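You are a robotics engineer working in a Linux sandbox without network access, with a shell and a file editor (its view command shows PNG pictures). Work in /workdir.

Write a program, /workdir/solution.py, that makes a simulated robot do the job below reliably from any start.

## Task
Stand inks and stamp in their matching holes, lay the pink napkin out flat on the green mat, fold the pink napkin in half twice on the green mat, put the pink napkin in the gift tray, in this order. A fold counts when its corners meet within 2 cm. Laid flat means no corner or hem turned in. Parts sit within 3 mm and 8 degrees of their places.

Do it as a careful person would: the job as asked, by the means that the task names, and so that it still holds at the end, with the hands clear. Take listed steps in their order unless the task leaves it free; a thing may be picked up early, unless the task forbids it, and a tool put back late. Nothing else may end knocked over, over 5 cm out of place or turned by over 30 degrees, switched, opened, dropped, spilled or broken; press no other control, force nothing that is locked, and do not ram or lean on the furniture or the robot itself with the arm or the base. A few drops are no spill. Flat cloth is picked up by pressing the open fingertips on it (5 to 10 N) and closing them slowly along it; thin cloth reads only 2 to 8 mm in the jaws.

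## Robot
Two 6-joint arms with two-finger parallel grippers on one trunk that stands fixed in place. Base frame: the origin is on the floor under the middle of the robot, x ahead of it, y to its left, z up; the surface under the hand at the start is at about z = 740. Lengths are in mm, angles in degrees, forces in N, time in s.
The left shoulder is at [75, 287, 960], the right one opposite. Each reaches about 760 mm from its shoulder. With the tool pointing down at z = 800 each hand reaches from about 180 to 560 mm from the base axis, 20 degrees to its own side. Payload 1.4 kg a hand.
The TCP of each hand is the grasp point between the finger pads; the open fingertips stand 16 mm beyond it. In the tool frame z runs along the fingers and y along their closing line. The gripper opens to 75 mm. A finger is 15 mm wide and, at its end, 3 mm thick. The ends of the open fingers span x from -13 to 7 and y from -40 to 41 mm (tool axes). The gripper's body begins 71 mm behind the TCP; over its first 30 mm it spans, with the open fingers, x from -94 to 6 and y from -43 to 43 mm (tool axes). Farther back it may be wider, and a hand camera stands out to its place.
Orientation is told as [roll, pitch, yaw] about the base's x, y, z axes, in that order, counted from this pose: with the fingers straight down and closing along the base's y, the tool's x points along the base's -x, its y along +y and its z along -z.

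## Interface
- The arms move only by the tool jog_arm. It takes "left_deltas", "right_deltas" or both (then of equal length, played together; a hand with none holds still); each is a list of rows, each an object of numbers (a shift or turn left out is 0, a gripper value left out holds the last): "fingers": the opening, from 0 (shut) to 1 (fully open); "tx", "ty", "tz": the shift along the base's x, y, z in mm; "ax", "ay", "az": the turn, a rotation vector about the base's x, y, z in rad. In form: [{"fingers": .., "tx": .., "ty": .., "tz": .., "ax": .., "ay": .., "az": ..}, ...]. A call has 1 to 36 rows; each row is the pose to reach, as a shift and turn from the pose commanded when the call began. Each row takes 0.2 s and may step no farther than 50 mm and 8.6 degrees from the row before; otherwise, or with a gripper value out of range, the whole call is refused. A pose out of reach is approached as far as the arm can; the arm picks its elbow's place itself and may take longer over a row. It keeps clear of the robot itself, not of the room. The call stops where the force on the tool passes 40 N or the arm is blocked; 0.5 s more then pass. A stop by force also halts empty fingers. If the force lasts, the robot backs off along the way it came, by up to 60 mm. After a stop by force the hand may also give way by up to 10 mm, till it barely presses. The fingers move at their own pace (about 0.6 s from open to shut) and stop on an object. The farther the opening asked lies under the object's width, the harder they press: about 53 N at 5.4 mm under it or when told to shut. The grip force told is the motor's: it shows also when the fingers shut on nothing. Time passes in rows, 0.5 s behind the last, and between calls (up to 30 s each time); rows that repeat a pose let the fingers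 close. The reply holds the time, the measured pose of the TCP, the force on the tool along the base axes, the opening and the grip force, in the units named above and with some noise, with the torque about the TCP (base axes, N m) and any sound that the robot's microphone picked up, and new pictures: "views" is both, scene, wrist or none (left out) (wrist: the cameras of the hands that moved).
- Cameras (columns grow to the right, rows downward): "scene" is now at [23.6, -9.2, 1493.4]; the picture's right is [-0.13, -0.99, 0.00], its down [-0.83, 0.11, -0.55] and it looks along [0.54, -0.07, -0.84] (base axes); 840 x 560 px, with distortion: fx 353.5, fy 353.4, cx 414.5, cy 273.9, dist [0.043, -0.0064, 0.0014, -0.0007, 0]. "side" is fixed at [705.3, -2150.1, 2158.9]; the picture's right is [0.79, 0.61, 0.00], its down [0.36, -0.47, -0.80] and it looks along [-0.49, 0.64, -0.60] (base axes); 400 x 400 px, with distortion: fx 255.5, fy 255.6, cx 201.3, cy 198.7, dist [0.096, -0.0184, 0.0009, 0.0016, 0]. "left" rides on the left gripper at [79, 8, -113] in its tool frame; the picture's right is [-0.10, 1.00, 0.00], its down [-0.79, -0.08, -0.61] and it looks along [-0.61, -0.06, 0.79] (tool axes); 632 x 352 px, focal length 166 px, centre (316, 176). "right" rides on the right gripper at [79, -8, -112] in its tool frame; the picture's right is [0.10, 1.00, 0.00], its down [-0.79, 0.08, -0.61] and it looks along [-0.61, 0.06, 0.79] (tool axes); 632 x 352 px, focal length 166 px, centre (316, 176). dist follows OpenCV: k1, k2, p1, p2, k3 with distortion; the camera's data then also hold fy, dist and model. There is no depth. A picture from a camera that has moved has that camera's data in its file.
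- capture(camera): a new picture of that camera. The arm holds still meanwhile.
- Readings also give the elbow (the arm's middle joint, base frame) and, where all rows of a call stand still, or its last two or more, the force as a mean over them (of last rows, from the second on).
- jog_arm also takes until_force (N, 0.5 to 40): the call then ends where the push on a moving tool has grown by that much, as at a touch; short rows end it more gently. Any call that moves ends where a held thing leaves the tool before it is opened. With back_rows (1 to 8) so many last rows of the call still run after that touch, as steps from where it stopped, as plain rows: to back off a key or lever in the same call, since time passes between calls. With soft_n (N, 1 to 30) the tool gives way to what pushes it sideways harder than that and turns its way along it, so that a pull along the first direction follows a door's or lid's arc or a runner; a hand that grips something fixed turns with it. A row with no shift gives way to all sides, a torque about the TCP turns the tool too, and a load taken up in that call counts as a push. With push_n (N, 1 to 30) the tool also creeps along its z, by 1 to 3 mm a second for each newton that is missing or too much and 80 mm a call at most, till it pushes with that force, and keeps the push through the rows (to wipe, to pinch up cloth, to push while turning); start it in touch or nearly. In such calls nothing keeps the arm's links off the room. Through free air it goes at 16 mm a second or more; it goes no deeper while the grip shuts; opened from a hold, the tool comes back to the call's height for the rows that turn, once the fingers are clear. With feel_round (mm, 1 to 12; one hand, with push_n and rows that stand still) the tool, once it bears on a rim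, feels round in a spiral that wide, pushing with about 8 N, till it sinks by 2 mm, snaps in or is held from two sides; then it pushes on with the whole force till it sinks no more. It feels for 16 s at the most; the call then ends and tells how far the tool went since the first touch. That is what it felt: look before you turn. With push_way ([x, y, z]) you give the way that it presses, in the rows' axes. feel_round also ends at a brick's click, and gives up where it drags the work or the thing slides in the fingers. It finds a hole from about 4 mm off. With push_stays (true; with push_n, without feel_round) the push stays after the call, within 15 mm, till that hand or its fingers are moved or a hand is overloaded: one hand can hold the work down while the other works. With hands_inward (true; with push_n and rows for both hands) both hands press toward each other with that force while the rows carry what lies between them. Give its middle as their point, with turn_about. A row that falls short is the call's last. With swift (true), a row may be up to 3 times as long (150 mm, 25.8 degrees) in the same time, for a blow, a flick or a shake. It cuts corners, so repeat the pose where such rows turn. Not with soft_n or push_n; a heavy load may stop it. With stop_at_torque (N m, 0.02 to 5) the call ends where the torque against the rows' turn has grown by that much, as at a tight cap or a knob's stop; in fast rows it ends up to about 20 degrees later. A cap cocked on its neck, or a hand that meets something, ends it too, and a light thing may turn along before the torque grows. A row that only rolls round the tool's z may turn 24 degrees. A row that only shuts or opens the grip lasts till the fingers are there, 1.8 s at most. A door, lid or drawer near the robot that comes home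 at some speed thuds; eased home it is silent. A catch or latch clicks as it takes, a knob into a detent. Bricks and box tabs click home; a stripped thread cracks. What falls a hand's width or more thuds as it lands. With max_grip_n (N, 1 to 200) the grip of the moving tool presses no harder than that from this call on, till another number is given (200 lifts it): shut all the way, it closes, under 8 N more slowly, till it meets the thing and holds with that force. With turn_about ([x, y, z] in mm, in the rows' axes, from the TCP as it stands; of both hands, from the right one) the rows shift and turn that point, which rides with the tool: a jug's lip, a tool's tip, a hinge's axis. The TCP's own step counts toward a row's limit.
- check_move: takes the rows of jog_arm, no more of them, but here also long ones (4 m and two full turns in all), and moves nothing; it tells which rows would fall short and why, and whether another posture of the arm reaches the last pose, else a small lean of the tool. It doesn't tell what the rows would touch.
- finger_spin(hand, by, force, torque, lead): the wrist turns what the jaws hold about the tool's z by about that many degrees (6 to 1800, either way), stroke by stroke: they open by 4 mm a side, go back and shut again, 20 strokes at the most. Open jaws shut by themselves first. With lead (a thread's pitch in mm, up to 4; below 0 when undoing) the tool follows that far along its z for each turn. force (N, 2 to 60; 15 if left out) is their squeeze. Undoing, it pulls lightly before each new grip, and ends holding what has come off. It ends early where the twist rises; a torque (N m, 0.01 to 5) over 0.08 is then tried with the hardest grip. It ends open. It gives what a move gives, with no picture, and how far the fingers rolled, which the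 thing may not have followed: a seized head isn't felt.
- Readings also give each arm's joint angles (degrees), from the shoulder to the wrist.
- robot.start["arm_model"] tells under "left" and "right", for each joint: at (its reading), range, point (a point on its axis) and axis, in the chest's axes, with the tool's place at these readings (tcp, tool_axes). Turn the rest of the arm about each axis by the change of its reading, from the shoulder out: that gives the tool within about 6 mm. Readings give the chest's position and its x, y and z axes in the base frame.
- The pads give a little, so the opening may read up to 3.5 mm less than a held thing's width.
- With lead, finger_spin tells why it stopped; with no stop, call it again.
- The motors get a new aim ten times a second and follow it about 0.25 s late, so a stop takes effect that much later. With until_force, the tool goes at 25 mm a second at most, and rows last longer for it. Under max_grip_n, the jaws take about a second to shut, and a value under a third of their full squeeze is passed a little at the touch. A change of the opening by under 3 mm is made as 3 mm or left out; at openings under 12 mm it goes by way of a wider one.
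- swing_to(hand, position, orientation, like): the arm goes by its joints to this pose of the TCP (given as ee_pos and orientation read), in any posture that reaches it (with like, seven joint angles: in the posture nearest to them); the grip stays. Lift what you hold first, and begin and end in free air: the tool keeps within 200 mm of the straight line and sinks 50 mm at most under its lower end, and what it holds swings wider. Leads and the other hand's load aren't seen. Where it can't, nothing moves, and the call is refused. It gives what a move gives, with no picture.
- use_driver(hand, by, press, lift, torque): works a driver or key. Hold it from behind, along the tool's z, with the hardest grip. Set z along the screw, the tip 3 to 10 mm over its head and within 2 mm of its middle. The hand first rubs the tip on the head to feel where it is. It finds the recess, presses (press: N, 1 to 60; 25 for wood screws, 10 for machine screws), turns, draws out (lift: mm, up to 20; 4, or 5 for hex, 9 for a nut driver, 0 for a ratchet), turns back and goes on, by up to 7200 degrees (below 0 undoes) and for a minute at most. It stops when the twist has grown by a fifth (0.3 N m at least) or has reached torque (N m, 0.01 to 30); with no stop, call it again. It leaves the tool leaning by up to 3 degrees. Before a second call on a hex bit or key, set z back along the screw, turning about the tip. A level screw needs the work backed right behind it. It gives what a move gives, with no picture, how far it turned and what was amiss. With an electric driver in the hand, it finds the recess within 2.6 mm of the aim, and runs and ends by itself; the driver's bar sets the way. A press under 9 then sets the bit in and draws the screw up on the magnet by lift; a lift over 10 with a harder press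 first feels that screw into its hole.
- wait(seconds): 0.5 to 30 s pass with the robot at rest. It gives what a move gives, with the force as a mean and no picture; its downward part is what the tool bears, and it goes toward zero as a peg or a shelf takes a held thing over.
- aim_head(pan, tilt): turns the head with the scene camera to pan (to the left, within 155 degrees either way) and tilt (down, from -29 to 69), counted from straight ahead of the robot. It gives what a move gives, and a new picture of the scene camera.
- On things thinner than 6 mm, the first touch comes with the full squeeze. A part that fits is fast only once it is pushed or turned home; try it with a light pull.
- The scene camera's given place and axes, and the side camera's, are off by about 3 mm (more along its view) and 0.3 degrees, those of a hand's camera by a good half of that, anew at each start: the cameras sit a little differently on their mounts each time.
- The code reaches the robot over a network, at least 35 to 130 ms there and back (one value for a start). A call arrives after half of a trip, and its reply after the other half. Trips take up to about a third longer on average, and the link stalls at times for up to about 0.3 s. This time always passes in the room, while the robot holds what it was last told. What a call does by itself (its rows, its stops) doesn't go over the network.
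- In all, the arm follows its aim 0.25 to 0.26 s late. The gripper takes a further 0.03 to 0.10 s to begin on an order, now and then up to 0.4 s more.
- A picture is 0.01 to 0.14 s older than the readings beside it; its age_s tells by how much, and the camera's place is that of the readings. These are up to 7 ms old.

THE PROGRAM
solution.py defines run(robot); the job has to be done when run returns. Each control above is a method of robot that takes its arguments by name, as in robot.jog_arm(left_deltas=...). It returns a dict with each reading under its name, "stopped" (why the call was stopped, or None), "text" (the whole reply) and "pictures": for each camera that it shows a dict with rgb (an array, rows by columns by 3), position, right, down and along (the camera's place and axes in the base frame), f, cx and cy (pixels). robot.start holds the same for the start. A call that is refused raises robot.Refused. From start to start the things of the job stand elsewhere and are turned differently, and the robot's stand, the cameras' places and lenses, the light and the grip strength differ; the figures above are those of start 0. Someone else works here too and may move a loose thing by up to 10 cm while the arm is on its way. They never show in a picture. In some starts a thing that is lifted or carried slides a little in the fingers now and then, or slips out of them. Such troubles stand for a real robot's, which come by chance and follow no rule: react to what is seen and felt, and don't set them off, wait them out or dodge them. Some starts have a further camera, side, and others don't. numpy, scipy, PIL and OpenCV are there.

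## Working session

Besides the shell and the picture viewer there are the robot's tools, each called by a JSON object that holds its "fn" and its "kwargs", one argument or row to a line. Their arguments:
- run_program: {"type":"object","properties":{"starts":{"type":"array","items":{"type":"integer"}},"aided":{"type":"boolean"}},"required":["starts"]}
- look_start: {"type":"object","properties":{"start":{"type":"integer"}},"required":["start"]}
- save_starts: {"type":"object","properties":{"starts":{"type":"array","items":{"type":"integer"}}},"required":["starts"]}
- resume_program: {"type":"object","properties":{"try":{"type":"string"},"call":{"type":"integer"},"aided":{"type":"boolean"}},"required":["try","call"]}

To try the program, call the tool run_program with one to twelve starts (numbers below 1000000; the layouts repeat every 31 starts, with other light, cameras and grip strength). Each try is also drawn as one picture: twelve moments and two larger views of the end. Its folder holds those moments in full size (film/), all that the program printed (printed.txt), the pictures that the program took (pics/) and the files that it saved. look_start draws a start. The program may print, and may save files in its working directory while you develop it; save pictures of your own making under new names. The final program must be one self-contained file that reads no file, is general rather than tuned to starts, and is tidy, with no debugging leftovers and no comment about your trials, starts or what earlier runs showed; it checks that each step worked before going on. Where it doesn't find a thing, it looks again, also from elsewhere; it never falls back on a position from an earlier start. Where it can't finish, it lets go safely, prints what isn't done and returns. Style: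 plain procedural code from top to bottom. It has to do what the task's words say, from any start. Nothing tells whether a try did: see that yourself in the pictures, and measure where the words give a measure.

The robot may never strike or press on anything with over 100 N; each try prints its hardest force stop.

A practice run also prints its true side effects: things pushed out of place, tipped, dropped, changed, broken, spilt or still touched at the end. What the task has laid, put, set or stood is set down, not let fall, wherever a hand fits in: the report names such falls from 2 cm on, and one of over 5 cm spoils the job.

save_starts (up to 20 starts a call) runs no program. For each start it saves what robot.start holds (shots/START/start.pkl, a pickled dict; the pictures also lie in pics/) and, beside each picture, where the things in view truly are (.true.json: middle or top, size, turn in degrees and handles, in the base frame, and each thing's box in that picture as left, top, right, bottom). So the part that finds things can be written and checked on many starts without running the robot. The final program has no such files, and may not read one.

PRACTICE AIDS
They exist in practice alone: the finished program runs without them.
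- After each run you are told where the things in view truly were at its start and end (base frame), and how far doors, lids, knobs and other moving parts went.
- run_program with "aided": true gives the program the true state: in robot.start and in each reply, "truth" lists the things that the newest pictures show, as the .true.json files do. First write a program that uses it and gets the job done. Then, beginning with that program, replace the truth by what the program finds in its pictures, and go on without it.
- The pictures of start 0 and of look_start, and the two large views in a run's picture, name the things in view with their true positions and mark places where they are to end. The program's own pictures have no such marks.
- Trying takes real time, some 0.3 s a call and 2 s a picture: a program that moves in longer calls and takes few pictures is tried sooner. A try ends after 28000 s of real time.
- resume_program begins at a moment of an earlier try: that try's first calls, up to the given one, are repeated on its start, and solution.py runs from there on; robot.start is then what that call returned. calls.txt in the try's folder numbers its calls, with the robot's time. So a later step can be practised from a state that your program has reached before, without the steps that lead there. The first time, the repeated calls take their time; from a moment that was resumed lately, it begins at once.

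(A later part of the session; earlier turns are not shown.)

```bash
cd /workdir/dev; cat p4_cloth.py
```

```text
# ---------------------------------------------------------------- seeing the napkin

NAPKIN = 312.0
CLOTH_Z = 744.0
SHAKE = [(-65, 0), (-65, 0), (65, 0), (65, 0), (-65, 0), (-65, 0), (65, 0), (65, 0), (0, 0)]


def resampled(line, spacing=2.0):
    closed = np.vstack([line, line[:1]])
    run = np.r_[0, np.cumsum(np.linalg.norm(np.diff(closed, axis=0), axis=1))]
    return np.stack([np.interp(np.arange(0, run[-1], spacing), run, closed[:, k]) for k in (0, 1)], 1)


def napkin_outline(pic, mat, z=CLOTH_Z):
    """The napkin's outline at a height, anticlockwise with a point every 2 mm, or None."""
    low = mat[:2] + [-300, -640]
    cells = low + 2.0 * np.moveaxis(np.indices((350, 600)), 0, -1)
    pixels = project(pic, np.dstack([cells, np.full(cells.shape[:2], z)]))
    mask = ((sample(likeness(pic, 'pink'), pixels) > 0.5) & in_picture(pic, pixels)).astype(np.uint8)
    mask = cv2.morphologyEx(cv2.morphologyEx(mask, cv2.MORPH_CLOSE, square(3)), cv2.MORPH_OPEN, square(3))
    line = max(cv2.findContours(mask, cv2.RETR_EXTERNAL, cv2.CHAIN_APPROX_NONE)[0], key=cv2.contourArea, default=None)
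    if line is None or cv2.contourArea(line) < 1000:
        return None
    line = low + 2.0 * line[:, 0, ::-1]
    line = resampled(gaussian_filter1d(line, 1.5, axis=0, mode='wrap')[::1 if area(line) > 0 else -1])
    outward = unit(np.roll(line, -2, 0) - np.roll(line, 2, 0))[:, ::-1] * [1, -1]
    offsets = np.arange(-7, 7.1, 1.0)
    scans = line[:, None] + outward[:, None] * offsets[:, None]
    colours = sample(smooth(pic, 0.7) / pic['white'], project(pic, np.dstack([scans, np.full(scans.shape[:2], z)])))
    pinkness = colours @ [1, -2, 1]
    fall = pinkness[:, :-4] - pinkness[:, 4:]
    weights = np.maximum(fall - 0.6 * fall.max(1, keepdims=True), 0) + 1e-9
    shifts = gaussian_filter1d(weights @ offsets[2:-2] / weights.sum(1), 1.5, mode='wrap')
    return resampled(line + outward * shifts[:, None])


def area(line):
    return cv2.contourArea(np.float32(line), True)


def depth_in(line, points):
    """How far points lie inside an outline."""
    line = np.float32(line[::2])
    return np.array([cv2.pointPolygonTest(line, (float(x), float(y)), True) for x, y in points[:, :2]])


def corner_at(line, index):
    """The corner near a point of the outline: its tip, its angle, its two edges' ways and how far they run straight."""
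    line = np.roll(line, -index, 0)
    ways, middles, runs = [], [], []
    for edge in (line, line[::-1]):
        middle = edge[4:22].mean(0)
        way = np.linalg.svd(edge[4:22] - middle)[2][0]
        way *= np.sign(way @ (middle - line[0]))
        run = 22
        while run < min(170, len(edge) // 2):
            chord = unit(edge[run] - edge[4])
            if np.abs((edge[4:run] - edge[4]) @ [chord[1], -chord[0]]).max() > 4:
                break
            run += 1
        ways, middles, runs = ways + [way], middles + [middle], runs + [2.0 * run]
    angle = (heading(ways[1]) - heading(ways[0])) % 360
    tip = line[0]
    if 50 < angle < 130:
        tip = middles[0] + ways[0] * np.linalg.solve(np.c_[ways[0], -ways[1]], middles[1] - middles[0])[0]
    return {'tip': tip, 'angle': angle, 'ways': ways, 'runs': runs, 'blunt': np.linalg.norm(line - tip, axis=1).min(),
            'index': index}


def corners_of(line):
    """All corners that stick out of the outline."""
    ahead, behind = unit(np.roll(line, -12, 0) - line), unit(line - np.roll(line, 12, 0))
    turn = np.degrees(np.arctan2(behind[:, 0] * ahead[:, 1] - behind[:, 1] * ahead[:, 0], (ahead * behind).sum(1)))
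    peaks = np.flatnonzero((turn == maximum_filter1d(turn, 21, mode='wrap')) & (turn > min(35, turn.max() - 1)))
    return [corner_at(line, index) for index in peaks]


def doubt(corner):
    """How unlike a flat corner of the napkin a corner of its outline is."""
    return abs(corner['angle'] - 90) + 3 * max(corner['blunt'] - 3, 0) + sum(max(90 - run, 0) for run in corner['runs']) / 4


def four_corners(line):
    """Where the four straight sides that fit an outline meet, anticlockwise from the far right."""
    box = cv2.boxPoints(cv2.minAreaRect(np.float32(line))).astype(float)
    box = box[np.argsort([(heading(corner - box.mean(0)) + 90) % 360 for corner in box])]
    sides = []
    for start, end in zip(box, np.roll(box, -1, 0)):
        along, inward = to_frame(np.r_[start, np.radians(heading(end - start))], line).T
        size, breadth = np.linalg.norm(end - start), inward.max()
        near = line[(np.abs(along - size / 2) < 0.38 * size) & (inward < breadth / 4)]
        sides.append(cv2.fitLine(np.float32(near if len(near) > 5 else [start, end]), cv2.DIST_HUBER, 2, 0.01, 0.01).reshape(2, 2))
    return np.array([b + v * np.linalg.solve(np.c_[u, -v], b - a)[1] for (u, a), (v, b) in zip(np.roll(sides, 1, 0), sides)])


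def frame_of(corners):
    ahead = unit(corners[0] + corners[1] - corners[2] - corners[3])
    left = unit(corners[1] + corners[2] - corners[0] - corners[3])
    return np.r_[corners.mean(0), np.radians(heading(ahead + [left[1], -left[0]]))]


def roughness(line):
    """By how many mm the worst corner, hem or side of an outline falls short of the flat napkin's."""
    corners = four_corners(line)
    dent = depth_in(resampled(corners), line).max()
    blunt = np.linalg.norm(line[:, None] - corners, axis=2).min(0).max()
    notch = depth_in(resampled(cv2.convexHull(np.float32(line))[:, 0]), line).max()
    short = NAPKIN - np.linalg.norm(corners - np.roll(corners, 1, 0), axis=1).min()
    return max(dent, 0.7 * blunt, notch, 0.7 * short, NAPKIN - area(line) / NAPKIN)


def look_at_napkin(S, sides=tuple(SIDES), z=CLOTH_Z):
    """Takes these hands out of the way and gives the napkin's outline."""
    withdraw(S, sides)
    pic = head_picture(S)
    line = napkin_outline(pic, S['mat'], z)
    keep(S, dict(pic, line=line), S.get('tag', ''))  #DEV
    naplog(S.get('tag', ''))  #DEV
    if line is None:
        raise Trouble('the napkin is not in view')
    return line


# ---------------------------------------------------------------- handling the napkin

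def stance(S, side, xy, yaw, opening):
    """The cost and the lean with which a hand that faces yaw can press its fingertips on the table at a point."""
    points, best = hand_points(opening), (np.inf, None)
    for lean in sorted(range(-15, 55, 3), key=lambda lean: abs(lean - 4)):
        cost = abs(lean - 4) / 3
        if cost < best[0]:
            low, high = (tips_at(at(xy, MAT_Z + z), tool(yaw, lean)) for z in (-14, 60))
            spare = min(margin(S, side, *low), margin(S, side, *high))
            if spare > 3:
                gap = min(room(S, side, low, points), room(S, side, high, points))
                best = min(best, (cost + 0.6 * max(12 - spare, 0) + max(8 - gap, 0) + 20 * max(-gap, 0), lean),
                           key=lambda entry: entry[0])
    return best


def bite_near(S, side, line, target, opening=34.0, inset=13.0):
    """The best (cost, point, yaw, lean) for pinching near a target with both fingertips on the napkin."""
    bearing = heading(target - arm_base(side))
    spots = target + grid(np.arange(-56, 57, 4), np.arange(-56, 57, 4))
    spots = spots[depth_in(line, spots) > inset]
    best = (np.inf, None, None, None)
    for turn in sorted(range(-90, 91, 15), key=abs):
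        half = toward(bearing + turn + 90) * opening / 2
        good = spots[np.minimum(depth_in(line, spots + half), depth_in(line, spots - half)) > inset]
        if len(good):
            spot = good[np.linalg.norm(good - target, axis=1).argmin()]
            cost = np.linalg.norm(spot - target) / 2 + abs(turn) / 10
            if cost < best[0]:
                effort, lean = stance(S, side, spot, bearing + turn, opening)
                best = min(best, (cost + effort, spot, bearing + turn, lean), key=lambda entry: entry[0])
    return best


def pressing(S, side, pose, force):
    """The pose to aim at so that the fingertips press straight down with a force where this pose puts them."""
    q = joints_for(S, side, *pose)
    heights = [p[2] + TIP * R[2, 2] for p, R in (forward(side, q + change) for change in 1e-3 * np.eye(7, 6))]
    return true_pose(side, S['model'][side], q - force * (np.array(heights[:6]) - heights[6]) / STIFFNESS)


def over(bites, height):
    """The poses that have the fingertips at a height over the mat at each (point, yaw, lean[, roll])."""
    return {side: tips_at(at(xy, MAT_Z + height), tool(*angles)) for side, (xy, *angles) in bites.items()}


def come_down(S, bites, opening, height=10.0):
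    """Brings the open fingertips to just above the cloth, two hands from their own sides.  False if they did not get there."""
    for side, (p, R) in over(bites, 70).items():
        if np.linalg.norm(p - S['aim'][side][0]) > 70:
            near = len(bites) == 2 and apart(S, over(bites, 70)) < 90
            if not travel(S, side, (p + near * np.array([-25, 80 * SIDES[side], 0]), R), fingers={side: opening}):
                return False
    way = {side: [over(bites, z)[side] for z in (55, 35)] for side in bites}
    if not (move(S, way, hold=1, fingers=dict.fromkeys(bites, opening)) and move(S, over(bites, height), step=15, hold=1)):
        return False
    settle(S, bites, 2, 3)
    return True


def press(S, bites, force):
    return move(S, {side: [pose, pressing(S, side, pose, force)] for side, pose in over(bites, 0).items()}, step=10, hold=2)


def press_at(S, bites, force):
    """Presses the open fingertips on the cloth, and sets them down anew where they have come to stand amiss."""
    aims = dict(bites)
    for count in range(4):
        while not press(S, aims, force) and force > 12:
            force *= 0.85
        misses = {side: tips(S, side) - xy for side, (xy, *_) in bites.items()}
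        amiss = [side for side in bites if (np.abs(to_frame(np.r_[0, 0, np.radians(bites[side][1])], misses[side])) > [4.5, 2.2]).any()]
        S['misses'] = (S['misses'] if count else []) + [[to_frame(np.r_[0, 0, np.radians(bites[side][1])], misses[side]).round().astype(int).tolist() for side in bites]]  #DEV
        if not amiss or count == 3:
            return
        move(S, over(aims, 9), step=10, hold=1)
        aims.update({side: (aims[side][0] - 0.7 * misses[side], *aims[side][1:]) for side in amiss})
        move(S, over(aims, 9), hold=1)


def pinch(S, bites, opening=34.0, force=6.0, lift=28.0):
    """Presses the open fingertips on the cloth at each (point, yaw, lean), shuts them and lifts a little."""
    if not come_down(S, bites, opening):
        return False
    press_at(S, bites, force)
    for _ in range(10):
        rows = round(max(width(S, side) for side in bites) / 5) + 1
        steps = {side: np.linspace(width(S, side), 0, rows + 1)[1:] for side in bites}
        if grip(S, {side: np.where(step < 4, 0, step) for side, step in steps.items()}, rows=rows):
            break
        press(S, bites, force)
    move(S, {side: [pose, over(bites, lift)[side]] for side, pose in over(bites, 4).items()}, step=12, hold=1)
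    say('pinch', [(side[0], np.r_[tuple(b)].round().astype(int).tolist()) for side, b in bites.items()], S['misses'], [width(S, side) for side in bites])  #DEV
    return all(holds_cloth(S, side) for side in bites)


def holds_cloth(S, side):
    return 0.9 < width(S, side) < 22


def tips(S, side):
    p, R = hand(S, side)
    return (p + TIP * R[:, 2])[:2]


def aloft(S, side, xy, z, yaw=None):
    """The pose with the fingertips at a point, or as near to it as the arm reaches."""
    xy = np.array(xy[:2], float)
    while not (found := reaching(S, side, at(xy, z), yaw, 2, 6)):
        xy -= 5 * unit(xy - arm_base(side) - 450 * unit(xy - arm_base(side)))
    return tips_at(at(xy, z), tool(*found))


def frames_round(S, turns):
    return grid(np.arange(230, 720, 5), S['mat'][1] + np.arange(-420, 150, 5), np.radians(turns))


def in_frames(frames, points):
    """The same points laid out in each of many frames."""
    c, s = np.cos(frames[:, 2:]), np.sin(frames[:, 2:])
    u, v = np.array(points, float).T
    return np.dstack([frames[:, :1] + c * u - s * v, frames[:, 1:2] + s * u + c * v])


def oblong(back, front, half):
    return np.array([(back, -half), (front, -half), (front, half), (back, half)], float)


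def frame_costs(S, frames, footprint, reaches, on_mat=0.0, extra=0.0):
    """For each frame, how badly a footprint keeps clear of the tray and these (side, point, limit) are in reach."""
    covered = in_frames(frames, resampled(np.array(footprint, float), 25))
    gaps = off_tray(S, covered)
    cost = extra + 2 * np.maximum(S['mat'][:2] + [-205, -420] - covered, 0).max((1, 2))
    cost += on_mat * np.maximum(np.abs(to_frame(S['mat'], in_frames(frames, footprint))) - MAT_SIZE / 2 + 25, 0).max(1).sum(1)
    cost += 0.3 * np.maximum(25 - gaps.min(1), 0) ** 2 + 40 * (gaps < 1).sum(1)
    for side, point, limit in reaches:
        point = in_frames(frames, [point])[:, 0]
        far = np.linalg.norm(point - arm_base(side), axis=1)
        cost += np.maximum(far - limit, 0) ** 2 / 100 + np.maximum(260 - far, 0) + np.maximum(265 - point[:, 0], 0)
    return cost


def best_frame(S, frames, *wishes):
    return frames[frame_costs(S, frames, *wishes).argmin()]


def lay(S, frame, length, holds, slack=0.0, shake=True):
    """Lifts the held napkin clear, shakes it out and lays it down so that it trails from the frame's origin along its x.

    holds gives each hand's (y in the frame, yaw).  Two hands part by up to slack more, till the napkin is taut.
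    """
    def point(side, ahead):
        return from_frame(frame, [ahead, holds[side][0] + np.sign(holds[side][0]) * wider], 0)[:2]

    def stage(ahead, z):
        return {side: aloft(S, side, point(side, ahead), z, yaw) for side, (_, yaw) in holds.items()}

    top, run, wider = MAT_Z + length + 12, length + 90, 0.0
    while run > length and not all(point(side, run)[0] > max(250, S['mat'][0] - 200)
                                   and reaching(S, side, at(point(side, run), top), yaw, 2, 6)
                                   for side, (_, yaw) in holds.items()):
        run -= 5
    middle = 0.55 * run
    start, rise = stage(middle, top + 20), {}
    for side in holds:
        (p, R), (far, turned) = S['aim'][side], start[side]
        spot, R_half = between((p + TIP * R[:, 2], R), (far + TIP * turned[:, 2], turned), 0.4)
        half_way = aloft(S, side, spot, MAT_Z + max(0.65 * length, 150), heading(R_half[:, 0]) + 180)
        rise[side] = [(p + UP * 50, R), half_way, start[side]][0 if p[2] < top else 2:]
    if not move(S, rise, step=32, hold=1):
        return False
    settle(S, holds, 4, 1)
    for _ in range(int(slack / 7)):
        wider += 7
        move(S, stage(middle, top + 20), hold=1)
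        settle(S, holds, 4, 1)
        lack = (np.linalg.norm(point('left', middle) - point('right', middle)) - np.linalg.norm(tips(S, 'left') - tips(S, 'right'))) / 2
        if lack > 7:
            wider -= lack
            break
    say('before shake', nap().astype(int).tolist())  #DEV
    if shake:
        wider -= 6
        swings = [stage(middle + ahead, top + 20 + up) for ahead, up in S.get('shake', SHAKE)]
        send(S, {side: [joints_for(S, side, *poses[side]) for poses in swings] for side in holds}, swift=True)
        say('after shake', nap().astype(int).tolist(), S['reply']['stopped'], [width(S, side) for side in holds])  #DEV
        S['aim'].update(swings[-1])
        wider += 6
    move(S, stage(run, top), step=26, hold=3)
    naplog('up run %d wider %d' % (run, wider))  #DEV
    late = 0.6 * (run - length)
    stages = [stage(late + (run - late) * share, MAT_Z + 24 + (top - MAT_Z - 24) * share) for share in (0.8, 0.6, 0.4, 0.2, 0)]
    return (move(S, {side: [poses[side] for poses in stages + [stage(0, MAT_Z + 16)]] for side in holds}, step=26, hold=1)
            and all(holds_cloth(S, side) for side in holds))


def release(S, sides=tuple(SIDES), opening=40.0, height=6.0):
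    """Lets go of the napkin on the table.  What still hangs from a hand is first brought down over the mat."""
    def heights(z):
        return {side: (at(S['aim'][side][0], z - TIP * S['aim'][side][1][2, 2]), S['aim'][side][1]) for side in sides}

    empty = [side for side in sides if width(S, side) > 22]
    withdraw(S, empty)
    sides = [side for side in sides if side not in empty]
    if any(hand(S, side)[0][2] > MAT_Z + 75 for side in sides):
        spots = {side: S['mat'][:2] + [-30, -80 + 100 * SIDES[side] * (len(sides) - 1)] for side in sides}
        move(S, {side: [aloft(S, side, spot, z) for z in (max(S['aim'][side][0][2], 900), 800)] for side, spot in spots.items()}, step=28)
    if sides:
        move(S, heights(MAT_Z + height), step=14, hold=1)
        grip(S, dict.fromkeys(sides, opening))
        move(S, heights(MAT_Z + 70), step=22)


# ---------------------------------------------------------------- laying the napkin out flat

def trail_from_corner(S, line):
    """Lays the napkin along its diagonal from a corner in the right hand.  Gives the outline, or None."""
    options = [(doubt(corner) / 2, corner['tip']) for corner in corners_of(line)]
    for count in range(2):
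        bites = [(cost + 15 * S['dice'].random(), bite_near(S, 'right', line, target))
                 for cost, target in sorted(options, key=lambda option: option[0])[:5]]
        cost, (effort, *bite) = min(bites, key=lambda entry: entry[0] + entry[1][0])
        if effort == np.inf:
            return None
        frame = best_frame(S, frames_round(S, np.arange(40, 101, 10)), [(0, 0), (260, -130), (430, 0), (260, 150)],
                           [('right', (0, 0), 350), ('right', (490, 0), 590), ('left', (270, -60), 500)])
        if not (pinch(S, {'right': bite}) and lay(S, frame, 400, {'right': (0, None)}, shake=False)):
            return None
        S['tag'] = 'kite'  #DEV
        line = look_at_napkin(S, ['left'])
        far = np.linalg.norm(line - tips(S, 'right'), axis=1)
        say('kite', frame, far.max())  #DEV
        if far.max() > 330 or count:
            return line
        release(S)
        options = [(0, line[far.argmax()])]


def open_out(S, line):
    """Keeps one corner in the right hand while the left hand works its way to the next, laying the napkin from both."""
    line, dropped = trail_from_corner(S, line), None
    for _ in range(3):
        if line is None or not holds_cloth(S, 'right'):
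            return
        held, options = tips(S, 'right'), []
        axis = np.r_[held, np.radians(heading(line[np.linalg.norm(line - held, axis=1).argmax()] - held))]
        for corner in corners_of(line):
            ahead, aside = to_frame(axis, line[corner['index']])
            if ahead > 100 and abs(aside) > 25 and (dropped is None or np.linalg.norm(corner['tip'] - dropped) > 110):
                effort, *bite = bite_near(S, 'left', line, corner['tip'])
                cost = effort + abs(np.hypot(ahead, aside) - 285) / 2 + doubt(corner) / 4 - min(abs(aside), 100) / 4
                options.append((cost, bite))
                say('shoulder', line[corner['index']], round(ahead), round(aside), round(corner['angle']), round(min(effort, 999)), round(min(cost, 999)))  #DEV
        cost, bite = min(options, key=lambda option: option[0], default=(np.inf, None))
        if cost == np.inf:
            return
        if pinch(S, {'left': bite}):
            frame = best_frame(S, frames_round(S, [180]), [(0, -160), (300, -210), (320, 150), (0, 160)],
                               [('left', (0, -140), 600), ('right', (0, 140), 600), ('left', (370, -140), 520)])
            half = np.linalg.norm(tips(S, 'left') - tips(S, 'right')) / 2
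            say('lay', frame, half)  #DEV
            if not lay(S, frame, 290, {side: (sign * (10 - min(half, 140)), 0) for side, sign in SIDES.items()}, 70):
                return
            dropped = tips(S, 'left')
        release(S, ['left'])
        S['tag'] = 'chord'  #DEV
        line = look_at_napkin(S, ['left'])
        if area(line) > 0.75 * NAPKIN ** 2 or best_edge(line)[0] < 45:
            return


def best_edge(line):
    """The (doubt, left corner, right corner) of the near or far edge of the napkin that lies most open."""
    best = (np.inf, None, None)
    for first, second in itertools.permutations(corners_of(line), 2):
        chord = second['tip'] - first['tip']
        stretch = np.roll(line, -first['index'], 0)[:(second['index'] - first['index']) % len(line)]
        bulge = np.abs((stretch - first['tip']) @ unit([chord[1], -chord[0]])).max()
        cost = doubt(first) + doubt(second) + abs(np.linalg.norm(chord) - NAPKIN) + 2 * max(bulge - 5, 0)
        if abs(chord[1]) > 0.7 * np.linalg.norm(chord) and cost < best[0]:
            best = (cost, second['tip'], first['tip']) if chord[1] > 0 else (cost, first['tip'], second['tip'])
    return best


def flat_place(S, way):
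    """The frame for the flat napkin, toward the mat's far (1) or near (-1) edge."""
    frames = grid([S['mat'][0] + 24 * way], S['mat'][1] + np.arange(-130, 60, 4), np.radians([-6, -3, 0, 3, 6]))
    return best_frame(S, frames, oblong(-157, 157, 157), [(side, (0, 135 * sign), 450) for side, sign in SIDES.items()],
                      4.0, 200 * np.abs(frames[:, 2]))


def spread(S, line, left, right):
    """Takes the napkin by two neighbouring corners and lays it out on the mat."""
    opening, inset = 36.0, 14.0
    along = unit(left - right)
    ahead = np.array([along[1], -along[0]])
    way = np.sign((line.mean(0) - left) @ ahead)
    bites = {}
    for side, corner in (('left', left), ('right', right)):
        spot = corner + (way * inset - 2) * ahead - SIDES[side] * (opening / 2 + inset + 1) * along
        for _ in range(15):
            if depth_in(line, spot + 2 * ahead + np.outer([-1, 1], along) * opening / 2).min() > inset - 2:
                break
            spot = spot + 2 * (way * ahead - SIDES[side] * along)
        effort, lean = stance(S, side, spot, heading(ahead), opening)
        if effort > 60:
            return False
        bites[side] = spot, heading(ahead), lean
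    half = np.linalg.norm(bites['left'][0] - bites['right'][0]) / 2
    place = flat_place(S, -way)
    start = from_frame(place, [way * (inset - NAPKIN / 2), 0], 0)
    frame = np.r_[np.clip(start[0], 270, 660), start[1], place[2] + np.radians(90 - 90 * way)]
    yaw = np.degrees(place[2])
    say('spread', way, frame, half)  #DEV
    holds = {side: (sign * way * half, yaw) for side, sign in SIDES.items()}
    if not (pinch(S, bites, opening) and lay(S, frame, NAPKIN - inset, holds)):
        return True

    def poses(out, z, force=0):
        spots = {side: from_frame(frame, [0, sign * way * (half + out)], 0) for side, sign in SIDES.items()}
        return {side: pressing(S, side, aloft(S, side, spot, MAT_Z + z, yaw), force) for side, spot in spots.items()}

    move(S, poses(-4, 0, 2), step=8, hold=1)
    move(S, poses(20, 0, 2), step=4.4, fingers=dict.fromkeys(SIDES, np.linspace(0, opening + 4, 7)[1:]), hold=2)
    move(S, poses(20, 60), step=20)
    return True


def pull_smooth(S, line):
    """Presses on the two leading corners and slides the napkin along the mat, which draws it smooth."""
    corners = four_corners(line)
    now = frame_of(corners)
    way = 1 if now[0] < S['mat'][0] else -1
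    goal = flat_place(S, way)
    bites, ends = {}, {}
    for side, sign in SIDES.items():
        spot = to_frame(now, corners[{(1, -1): 0, (1, 1): 1, (-1, 1): 2, (-1, -1): 3}[way, sign]]) - [way * 30, sign * 38]
        start, end = from_frame(now, spot, 0)[:2], from_frame(goal, spot + [0, sign * 8], 0)[:2]
        options = []
        for yaw in -sign * np.array([0, 25, 50, 75]):
            (cost, lean), (later, leaned) = stance(S, side, start, yaw, 24), stance(S, side, end, yaw, 24)
            options.append((cost + later + abs(yaw) / 10, yaw, lean, leaned))
        cost, yaw, lean, leaned = min(options, key=lambda option: option[0])
        if cost > 100:
            return False
        bites[side], ends[side] = (start, yaw, lean), (end, yaw, leaned)
    say('pull', way, now, goal, bites)  #DEV
    if come_down(S, bites, 24) and press(S, bites, 4):
        move(S, {side: pressing(S, side, pose, 4) for side, pose in over(ends, 0).items()}, step=8, hold=2)
        say('pulled', [np.r_[tips(S, side) - ends[side][0], S['reply'][side + '_force'][2]] for side in SIDES])  #DEV
        lifted = {side: hand(S, side) for side in SIDES}
        move(S, {side: [(p + UP * 3, R), (p + UP * 50, R)] for side, (p, R) in lifted.items()}, step=18)
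    return True


def stroke(S, line, start, end, force=1.5, most=30):
    """Holds the napkin down with one hand while the shut fingers of the other stroke it from start to end."""
    way, best = heading(end - start), (np.inf,)
    behind = start - np.outer(np.arange(60, 400, 20), toward(way))
    for side, other in (('left', 'right'), ('right', 'left')):
        slants = [(way + turn, lean, -np.sign(turn) * tilt) for turn, lean, tilt in grid([-90, 90], range(-12, 37, 6), range(0, most + 1, 10))]
        slants = [(sum(strain(S, side, tips_at(at(xy, MAT_Z), tool(*slant)), SHUT_HAND) for xy in (start, end))
                   - abs(slant[2]) / 3 + abs(slant[1]) / 4, slant) for slant in slants]
        for spot in behind[depth_in(line, behind) > 22][::-2]:
            yaw = heading(spot - arm_base(other))
            effort, lean = stance(S, other, spot, yaw, 10)
            for cost, slant in sorted(slants)[:12]:
                if cost + effort < best[0]:
                    bites = {side: (start, *slant), other: (spot, yaw, lean)}
                    cost += effort + max(30 - min(apart(S, over(bites, z)) for z in (0, 70)), 0)
                    best = min(best, (cost, side, other, bites), key=lambda entry: entry[0])
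    say('stroke', start, end, best)  #DEV
    if best[0] > 60:
        return False
    _, side, other, bites = best
    if come_down(S, bites, 0) and press(S, {other: bites[other]}, 10) and press(S, {side: bites[side]}, force):
        for share in (0.25, 0.5, 0.75, 1):
            pose = tips_at(at(start + share * (end - start), MAT_Z + 2), tool(*bites[side][1:]))
            move(S, {side: pressing(S, side, pose, force)}, step=8)
            say('stroked', share, hand(S, side)[0] - pose[0], S['reply'][side + '_force'], nap().astype(int).tolist())  #DEV
    lifted = {side: hand(S, side) for side in SIDES}
    move(S, {side: [(p + UP * 3, R), (p + UP * 50, R)] for side, (p, R) in lifted.items()}, step=18)
    return True


def middle_bites(S, line):
    """Bites for both hands, facing each other, at the ends of the flat napkin's middle line; None if out of reach."""
    corners = four_corners(line)
    ends = {'left': (corners[1] + corners[2]) / 2, 'right': (corners[0] + corners[3]) / 2}
    bites = {}
    for side, sign in SIDES.items():
        inward = sign * unit(ends['right'] - ends['left'])
        spot = ends[side] + 20 * inward
        effort, lean = stance(S, side, spot, heading(inward), 34)
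        if effort > 30:
            return None
        bites[side] = spot, heading(inward), lean
    return bites


def lay_flat(S):
    """Works on the napkin till it lies flat on the mat, ready for folding.  Gives its outline."""
    pulls, spreads = 0, []
    for count in range(45):
        line = look_at_napkin(S)
        opened = area(line) > 0.8 * NAPKIN ** 2
        rough = roughness(line) if opened else np.inf
        edge = best_edge(line)
        in_vain = len(spreads) > 3 or (len(spreads) > 1 and 32 < rough > spreads[-1] - 8)
        say('RESULT', S.get('tag'), flat_errors(S), 'edge', round(min(edge[0], 999)), 'area %.3f rough %.1f' % (area(line) / 312 ** 2, rough))  #DEV
        if rough < min(6.5 + pulls + count / 20, 9.5) and off_rim(S['mat'], line).max() < 0 and middle_bites(S, line):
            return line
        if (rough < 32 and spreads and pulls < (3 if rough < 12 else 2) and np.linalg.norm(line.mean(0) - flat_place(S, 0)[:2]) < 90
                and pull_smooth(S, line)):
            pulls += 1
            S['tag'] = 'pull'  #DEV
        elif edge[0] < (200 if opened else 70) and not in_vain and spread(S, line, *edge[1:]):
            pulls, spreads = 0, spreads + [min(rough, 999)]
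            S['tag'] = 'spread'  #DEV
        else:
            open_out(S, line)
            pulls, spreads = 0, []
            S['tag'] = 'open'  #DEV
        release(S)
    raise Trouble('the napkin does not come to lie flat')
```

```bash
cd /workdir/dev; cat p5_fold.py p6_tray.py p7_main.py
```

```text
# ---------------------------------------------------------------- folding the napkin

# The way of the fingertips in laying the hanging napkin down for each fold, as (distance still to go, height, trail).
FIRST_DESCENT = ((215, 162, 0), (135, 122, 20), (45, 26, 40), (0, 14, 40))
SECOND_DESCENT = ((215, 150, 20), (120, 104, 36), (45, 26, 48), (0, 14, 48))
SHUT_HAND = hand_points(10)


def carrying(S, side, frame, hold, ahead, height, trail):
    """The best (cost, pose) for a hand in a frame, with its fingers trailing along x by about trail degrees.

    hold is the hand's (y in the frame, yaw in the frame, lean).
    """
    aside, turn, lean = hold
    point, yaw, best = from_frame(frame, [ahead, aside], MAT_Z + height), np.degrees(frame[2]) + turn, (np.inf, None)
    for roll in sorted(range(-48, 49, 4), key=lambda roll: abs(roll - trail)):
        if abs(roll - trail) / 5 < best[0]:
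            pose = tips_at(point, tool(yaw, lean, -np.sign(turn) * roll))
            cost = min(strain(S, side, pose, SHUT_HAND), 300 - margin(S, side, *pose)) + abs(roll - trail) / 5
            best = min(best, (cost, pose), key=lambda entry: entry[0])
    return best


def abreast(first, second):
    """The frame that has these points on its y axis, the first one to the left, and half their distance."""
    return np.r_[(first + second) / 2, np.radians(heading(first - second) - 90)], np.linalg.norm(first - second) / 2


def crowding(S, poses):
    gap = apart(S, poses)
    return max(15 - gap, 0) / 2 + 5 * max(3 - gap, 0)


def plan_fold(S, start, choices, opening, frames, costs, descent):
    """The cheapest (cost, frame, holds) for pinching in the start frame and laying down in one of these frames.

    choices lists the (cost, holds) to choose from.
    """
    points, options, best = hand_points(opening), [], (np.inf, None, None)
    for cost, holds in choices:
        poses = [{side: tips_at(from_frame(start, [0, aside], MAT_Z + z), tool(np.degrees(start[2]) + turn, lean))
                  for side, (aside, turn, lean) in holds.items()} for z in (-6, 50)]
        options.append((cost + sum(max(strain(S, side, pair[side], points) for pair in poses) for side in SIDES)
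                        + crowding(S, poses[0]), holds))
    for effort, holds in sorted(options, key=lambda option: option[0])[:6]:
        for cost, frame in zip(costs + effort, frames):
            for stage in descent[::3]:
                if cost < best[0]:
                    found = {side: carrying(S, side, frame, hold, *stage) for side, hold in holds.items()}
                    cost += found['left'][0] + found['right'][0] + crowding(S, {side: found[side][1] for side in SIDES})
            best = min(best, (cost, frame, holds), key=lambda entry: entry[0])
    return best


def likeliest(S, frames, footprint, extra, count=24):
    """Those of these frames, and their costs, in which a footprint lies best on the mat and clear of the tray."""
    costs = frame_costs(S, frames, footprint, [], 1.0, extra)
    return frames[np.argsort(costs)[:count]], np.sort(costs)[:count]


def plan_first_fold(S, line):
    """The (cost, frame, holds, start frame) for lifting the flat napkin by its left and right edge, and laying it aslant."""
    corners = four_corners(line)
    start, half = abreast((corners[1] + corners[2]) / 2, (corners[0] + corners[3]) / 2)
    frames = grid(S['mat'][0] + np.arange(-110, 51, 15), S['mat'][1] + np.arange(-30, 181, 15), np.radians([-40, -45, -50]))
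    frames, costs = likeliest(S, frames, oblong(12, 108, 126), np.abs(frames[:, 1] - 60) / 15, 60)
    choices = [((left + right) / 3, {'left': (half - 20, -80, left), 'right': (20 - half, 90, right)})
               for left, right in grid(range(1, 20, 6), range(1, 20, 6))]
    return *plan_fold(S, start, choices, 44, frames, costs, FIRST_DESCENT), start


def plan_second_fold(S, line):
    """The same for lifting the doubled napkin by its long edges, and laying it toward the robot."""
    corners = four_corners(line)
    first = np.linalg.norm(corners - np.roll(corners, 1, 0), axis=1).argmax()
    middles = ((corners + np.roll(corners, 1, 0)) / 2)[[first, first - 2]]
    start, half = abreast(*sorted(middles, key=lambda middle: -middle[1]))
    frames = grid(np.arange(340, 461, 20), S['mat'][1] + np.arange(-120, 121, 20), np.radians([-20, -10, 0, 10]))
    frames, costs = likeliest(S, frames, oblong(-30, 130, 78), np.abs(frames - [380, -30, -0.35]) @ [0.1, 0.1, 15], 40)
    choices = [((left + right) / 4 + (90 - turn) / 3, {'left': (half - 20, -90, left), 'right': (20 - half, turn, right)})
               for left, right, turn in grid(range(16, 41, 4), range(4, 33, 4), (90, 84, 78))]
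    return *plan_fold(S, start, choices, 70, frames, costs, SECOND_DESCENT), start


def napkin_end(pic, spot, yaw, way):
    """How far the napkin reaches to the left (way 1) or right (-1) of a hand at a spot, in that hand's picture."""
    reach = np.arange(80, 186)
    points = from_frame(np.r_[spot, np.radians(yaw)], grid(range(-8, 9, 4), way * reach), CLOTH_Z + 1)
    pinkness = (sample(smooth(pic, 0.7) / pic['white'], project(pic, points)) @ [1, -2, 1]).reshape(-1, len(reach)).mean(0)
    fall = pinkness[:-4] - pinkness[4:]
    weights = np.maximum(fall - 0.6 * fall.max(), 0) + 1e-9
    return weights @ reach[2:-2] / weights.sum()


def centred(S, bites, opening):
    """The bites, moved to just midway between the napkin's ends as each hand's own camera sees them."""
    result = dict(bites)
    if come_down(S, bites, opening, 20):
        for side, (spot, yaw, lean) in bites.items():
            pic = hand_picture(S, side)
            left, right = napkin_end(pic, spot, yaw, 1), napkin_end(pic, spot, yaw, -1)
            keep(S, pic, 'centre'); say('centred', side, round(left, 1), round(right, 1))  #DEV
            if abs(left + right - NAPKIN - 6) < 22 and abs(left - right) < 20:
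                result[side] = spot + toward(yaw + 90) * (left - right) / 2, yaw, lean
    return result


def fold(S, plan, opening, force, descent, widen):
    """Pinches the napkin at both ends of its middle line, lifts it so that it hangs doubled, and lays it down."""
    _, frame, holds, start = plan
    bites = {side: (from_frame(start, [0, aside], 0)[:2], np.degrees(start[2]) + turn, lean) for side, (aside, turn, lean) in holds.items()}
    def log(t, f): say(t, to_frame(f, corners(S)).T.round().astype(int).tolist(), (nap()[:, 2] - 742).astype(int), [width(S, side) for side in SIDES])  #DEV
    say('fold', round(plan[0]), start * [1, 1, 57.3], frame * [1, 1, 57.3], {s: np.round(h).tolist() for s, h in holds.items()}); log('before', start); S['last'] = frame  #DEV
    if not pinch(S, centred(S, bites, opening), opening, force):
        return
    log('pinched', start)  #DEV
    holds = {side: (aside + np.sign(aside) * widen, turn, lean) for side, (aside, turn, lean) in holds.items()}

    def sweep(stages, **options):
        paths = {side: [carrying(S, side, where, hold, *stage)[1] for where, stage in stages] for side, hold in holds.items()}
        return move(S, paths, **options) and all(holds_cloth(S, side) for side in SIDES)

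    ahead, height, trail = descent[0]
    top = np.r_[from_frame(frame, [ahead, 0], 0)[:2], frame[2]]
    way = [(start + (top - start) * share, (0, height + 8 * (1 - share), trail * share)) for share in np.linspace(0, 1, 5)]
    if not (sweep([(start, (0, height / 2, 0)), way[0]], step=24) and sweep(way[1:], step=26, turn=5, hold=3)):
        return
    settle(S, SIDES, 4, 1)
    log('hanging', frame); keep(S, head_picture(S), 'hang')  #DEV
    if sweep([(frame, np.add(a, np.subtract(b, a) * share)) for a, b in zip(descent, descent[1:]) for share in (0.5, 1)], step=26, hold=2):
        log('laid', frame)  #DEV
        grip(S, dict.fromkeys(SIDES, 22))
        sweep([(frame, (-opening / 2 - 4, 16, descent[-1][2]))], step=10)


def misfit(line, length, breadth):
    """By how many mm an outline differs from an oblong of this size."""
    sides = sorted(cv2.minAreaRect(np.float32(line))[1])
    return max(abs(sides[0] - breadth), abs(sides[1] - length), abs(area(line) - length * breadth) / length)


def fold_twice(S):
    """Lays the napkin flat and folds it twice, beginning anew if a fold turns out badly.  Gives the packet's outline."""
    for _ in range(8):
        line = lay_flat(S)
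        checkpoint(S, 'flat%d' % DEV['calls'])  #DEV
        fold_once(S, line)
        for count in range(4):
            release(S, opening=26, height=14)
            S['tag'] = 'fold%d' % (count + 1)  #DEV
            line = look_at_napkin(S, z=CLOTH_Z + 2)
            judged(S, line)  #DEV
            checkpoint(S, 'folded%d' % DEV['calls'])  #DEV
            if count and misfit(line, 158, 156) < 16 and gaps().max() > 21: break  #DEV
            if count and misfit(line, 158, 156) < 16:
                return line
            if count == 3 or misfit(line, 316, 158) > 14:
                break
            fold_again(S, line)
        if misfit(line, 290, 160) < 45:
            spread(S, line, *four_corners(line)[1::-1])
            release(S)
    raise Trouble('the folds do not come out neatly')


# ---------------------------------------------------------------- moving the tray, and putting the napkin in it

# Where the tray can be held: (u, v) on a wall and the wall's way in degrees.
WALL_GRIPS = ([(u, v, way) for u in (-103, 103) for v in (-45, -15, 20, 60, 105) for way in (-90, 90)]
              + [(u, 138, way) for u in (-60, 0, 60) for way in (0, 180)])
WALL_OPENING = 20.0
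# The way of the fingertips in towing the packet in, as (distance from the middle of the tray's floor, height).
TOW = ((180, 50), (100, 52), (20, 36), (-50, 20), (-106, 16))


def with_tray(S, frame):
    """The scene as it would be with the tray in another frame."""
    scene = dict(S, tray=frame)
    scene['feet'] = {colour: hole_place(scene, colour) for colour in S['placed']}
    return scene


def on_wall(frame, hold, height):
    """The left hand's pose with its fingertips astride the tray's wall, at a height over the rim."""
    u, v, way, lean = hold
    return tips_at(from_frame(frame, [u, v], RIM_Z + height), tool(np.degrees(frame[2]) + way, lean))


def way_between(start, goal, count):
    return np.linspace(start, np.r_[goal[:2], start[2] + wrap(goal[2] - start[2], 2 * np.pi)], count)


def wall_grip(S, goal, packet=None):
    """The best (cost, hold) for carrying the tray to a frame, with the fingers clear of a packet that lies in it."""
    points = hand_points(WALL_OPENING)
    points, best = points[points[:, 2] < -20], (np.inf, None)
    scenes = [with_tray(S, frame) for frame in way_between(S['tray'], goal, 3)]
    for u, v, way in WALL_GRIPS:
        bias = np.hypot(u, v + 30) / 6 - 17 + abs(v + 30) / 15
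        if packet is not None:
            bias += 3 * max(22 - np.linalg.norm(packet - from_frame(S['tray'], [u, v], 0)[:2], axis=1).min(), 0)
        for lean in sorted(range(-15, 42, 4), key=lambda lean: abs(lean - 5)):
            cost = bias + abs(lean - 5) / 5
            for scene in scenes:
                if cost < best[0]:
                    cost += max(strain(scene, 'left', on_wall(scene['tray'], (u, v, way, lean), z), points) for z in (-16, 40))
            best = min(best, (cost, (u, v, way, lean)), key=lambda entry: entry[0])
    return best


def carry_tray(S, goal, packet=None):
    """Lifts the tray a little by its wall and sets it down in another frame."""
    cost, hold = wall_grip(S, goal, packet)
    say('carry tray', S['tray'] * [1, 1, 57.3], goal * [1, 1, 57.3], cost, hold)  #DEV
    frames = way_between(S['tray'], goal, 6)
    if cost > 150 or not travel(S, 'left', on_wall(frames[0], hold, 15), hold=1, fingers={'left': WALL_OPENING}):
        return
    settle(S, ['left'], 2, 3)
    move(S, {'left': on_wall(frames[0], hold, -15)}, step=10, hold=1)
    settle(S, ['left'], 2.5, 2)
    if miss(S, 'left')[2] < 6:
        grip(S, {'left': [13, 7, 0, 0]}, rows=4)
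        say('wall', width(S, 'left'), miss(S, 'left'))  #DEV
        if (0.9 < width(S, 'left') < 9 and move(S, {'left': on_wall(frames[0], hold, 3)}, step=6, hold=1)
                and move(S, {'left': [on_wall(frame, hold, 3) for frame in frames[1:]]}, step=12, turn=3, hold=2)):
            settle(S, ['left'], 3, 2)
        p, R = S['aim']['left']
        move(S, {'left': (at(p, on_wall(goal, hold, -17)[0][2]), R)}, step=6, hold=2)
    let_go(S, 'left', WALL_OPENING)


def move_tray(S, goal, within=12.0, loaded=False):
    """Brings the tray to a frame and checks that it got there.  loaded: the folded napkin lies in it."""
    for count in range(5):
        pic = look_for_tray(S)
        off = S['tray'] - goal
        say('tray off', off[:2], wrap(np.degrees(off[2])))  #DEV
        if np.linalg.norm(off[:2]) < within and abs(wrap(np.degrees(off[2]))) < within / 2:
            return True
        if count < 4:
            packet = napkin_outline(pic, S['mat'], FLOOR_Z + 10) if loaded else None
            steps = [frame for frame in way_between(S['tray'], goal, 4)[:0:-1] if wall_grip(S, frame, packet)[0] < 90]
            carry_tray(S, steps[0] if steps else goal, packet)
    return False


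def tray_faults(S, frames):
    """By how many mm the tray, in each of these frames, would come too near the wall, the trunk or the table's edge."""
    rim = in_frames(frames, oblong(-TRAY_HALF[0], *TRAY_HALF))
    return np.maximum([rim[..., 1].max(1) - S['mat'][1] - WALL_FROM_MAT + 25, TRUNK_X + 25 - rim[..., 0].min(1),
                       S['mat'][0] - 165 - frames[:, 0]], 0).sum(0)


def make_room(S):
    """Moves the tray to the left where it, or what stands in it, is in the way of the work on the mat."""
    def lack(frames):
        rim = in_frames(frames, oblong(-TRAY_HALF[0], *TRAY_HALF))[..., 1].min(1)
        holes = in_frames(frames, list(HOLES.values()))[..., 1].min(1)
        return np.maximum(max(S['mat'][1] + 160, 90) - rim, 210 - holes)

    if lack(S['tray'][None])[0] > 0:
        changes = grid([-40, 0, 40], np.arange(10, 330, 10), np.radians(np.arange(-90, 91, 10)))
        frames = S['tray'] + changes
        costs = 2 * np.maximum(lack(frames) + 25, 0) + 5 * tray_faults(S, frames) + np.abs(changes) @ [0.1, 0.1, 12]
        move_tray(S, min(frames[np.argsort(costs)[:12]], key=lambda frame: wall_grip(S, frame)[0] // 20), 20)


def closed_corner(line):
    """The frame at the packet's near left corner, where all its layers join; its x runs along the diagonal."""
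    corners = four_corners(line)
    middle = corners.mean(0)
    corner = corners[((corners - middle) @ toward(115)).argmax()]
    frame = np.r_[corner, np.radians(heading(middle - corner))]
    return np.r_[from_frame(frame, [to_frame(frame, line)[:, 0].min(), 0], 0)[:2], frame[2]]


def towing(S, frame, ahead, height):
    """The pose of the left hand with its fingertips on a frame's x axis, and closing along it."""
    point, yaw = from_frame(frame, [ahead, 0], MAT_Z + height), wrap(np.degrees(frame[2]) + 110, 180) - 20
    return max((tips_at(point, tool(yaw, lean)) for lean in range(4, 42, 2)), key=lambda pose: min(margin(S, 'left', *pose), 8))


def nip(S, corner, inside):
    """Grips the packet's corner: one finger rests on it, and the other one comes up to that from outside."""
    openings = np.linspace(inside + 10, 0, 7)
    above = [towing(S, corner, inside - openings[0] / 2, height) for height in (50, 15)]
    if not (travel(S, 'left', above[0], hold=1, fingers={'left': openings[0]}) and move(S, {'left': above[1]}, step=15, hold=1)):
        return False
    settle(S, ['left'], 2, 3)
    a = nap()  #DEV
    poses = [pressing(S, 'left', towing(S, corner, inside - opening / 2, 2), 2.5) for opening in openings]
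    move(S, {'left': poses[0]}, step=8, hold=2)
    if not move(S, {'left': poses[1:]}, hold=2, fingers={'left': openings[1:]}):
        grip(S, {'left': 0})
    say('nip', inside, corner * [1, 1, 57.3], width(S, 'left'), to_frame(corner, tips(S, 'left')), gaps().max(), (to_frame(corner, nap()) - to_frame(corner, a)).T.round().tolist())  #DEV
    return move(S, {'left': towing(S, corner, inside - 8, 12)}, step=8, hold=1) and holds_cloth(S, 'left')


def lane(tray, slant):
    """The frame in the middle of the tray's floor whose x runs to one (slant 1) or the other (-1) of its free corners."""
    return np.r_[from_frame(tray, FLOOR_MIDDLE, 0)[:2], tray[2] + np.radians(90 + 45 * slant)]


def dock(S, corner):
    """The frame for the tray that has a free corner just before the packet's corner, and the slant of the lane from there."""
    options = []
    for swerve, slant in grid(np.arange(-40, 21, 4), [-1, 1]):
        way = corner[2] + np.radians(swerve)
        turn = way - np.radians(90 + 45 * slant)
        frame = np.r_[from_frame(np.r_[from_frame(np.r_[corner[:2], way], [-190, 0], 0)[:2], turn], -FLOOR_MIDDLE, 0)[:2], turn]
        cost = abs(swerve) / 2 + abs(wrap(np.degrees(turn - S['tray'][2]))) / 15 + tray_faults(S, frame[None])[0] / 2
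        cost += strain(with_tray(S, frame), 'left', towing(S, lane(frame, slant), *TOW[-1]), hand_points(20))
        options.append((cost, frame, slant, swerve))
    say('dock', [(round(c), (f * [1, 1, 57.3]).round().tolist(), int(w), int(v)) for c, f, w, v in sorted(options, key=lambda o: o[0])[:3]])  #DEV
    options = sorted(options, key=lambda option: option[0])[:5]
    return min(options, key=lambda option: option[0] + min(wall_grip(S, option[1])[0], 60))[1:3]


def put_in_tray(S, line):
    """Brings the tray up to the packet, and tows that by its closed corner over the wall.  True if it lies neatly inside."""
    for inside in (19, 23, 27, 27):
        look_for_tray(S)
        frame, slant = dock(S, closed_corner(line))
        if not move_tray(S, frame, 14):
            raise Trouble('the tray cannot be brought up to the napkin')
        line = look_at_napkin(S, z=CLOTH_Z + 4)
        checkpoint(S, 'staged%d' % DEV['calls'])  #DEV
        S['last'] = lane(S['tray'], slant)  #DEV
        if misfit(line, 158, 156) > 22:
            return False
        if nip(S, closed_corner(line), inside):
            move(S, {'left': [towing(S, lane(S['tray'], slant), *stage) for stage in TOW]}, step=10, turn=4, hold=2)
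        release(S, ['left'], 20, 12)
        S['tag'] = 'tray'  #DEV
        line = look_at_napkin(S, z=CLOTH_Z + 4)
        judged(S, line)  #DEV
        if off_tray(S, line).min() < 1:
            return lies_in_tray(S, line)
    return False


def lies_in_tray(S, line):
    say('in tray', within_floor(S, line).min().round(), misfit(line, 160, 156))  #DEV
    return within_floor(S, line).min() > -12 and misfit(line, 160, 156) < 30


def take_out(S):
    """Lifts a napkin that has come to lie badly off the tray, and lays it on the mat."""
    for _ in range(4):
        look_for_tray(S)
        line = look_at_napkin(S)
        if off_tray(S, line).min() > 0:
            return
        cost, *bite = bite_near(S, 'left', line, line.mean(0) + S['dice'].normal(0, 15, 2))
        frame = best_frame(S, frames_round(S, np.arange(0, 360, 30)), oblong(0, 300, 80), [('left', (0, 0), 500), ('left', (330, 0), 520)])
        if cost < np.inf and pinch(S, {'left': bite}):
            lay(S, frame, 330, {'left': (0, None)}, shake=False)
        release(S)


# ---------------------------------------------------------------- the job

def pack_napkin(S, undone):
    """Folds the napkin and puts it in the tray, and carries the tray back to where it stood."""
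    for _ in range(3):
        make_room(S)
        line = fold_twice(S)
        checkpoint(S, 'twice%d' % DEV['calls'])  #DEV
        undone[:] = STEPS[3:]
        if put_in_tray(S, line):
            checkpoint(S, 'in')  #DEV
            break
        undone[:] = STEPS[1:]
        take_out(S)
    else:
        raise Trouble('the napkin does not come to lie neatly in the tray')
    undone[:] = STEPS[4:]
    if not move_tray(S, S['tray home'], 16, loaded=True):
        raise Trouble('the tray cannot be carried back')
    S['tag'] = 'home'  #DEV
    line = look_at_napkin(S, z=CLOTH_Z + 4)
    judged(S, line)  #DEV
    undone[:] = [] if lies_in_tray(S, line) else STEPS[3:4]


STEPS = ['standing the inks and the stamp in their holes', 'laying the napkin flat', 'folding it twice',
         'putting it in the tray', 'leaving the tray in its place']


def run(robot):
    robot = Wrap(robot)  #DEV
    S = begin(robot)
    undone = list(STEPS)
    try:
        get_ready(S)
        checkpoint(S, 'ready')  #DEV
        stand_parts(S)
        checkpoint(S, 'parts')  #DEV
        undone.pop(0)
        pack_napkin(S, undone)
    except (Trouble, robot.Refused) as trouble:
        print('Trouble:', trouble)
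        release(S, [side for side in SIDES if 'mat' in S and holds_cloth(S, side)])
    except Exception: print(traceback.format_exc())  #DEV
    withdraw(S)
    print('Not done: ' + '; '.join(undone) if undone else 'Done.')
    print(' \n' * 1100)  #DEV
```

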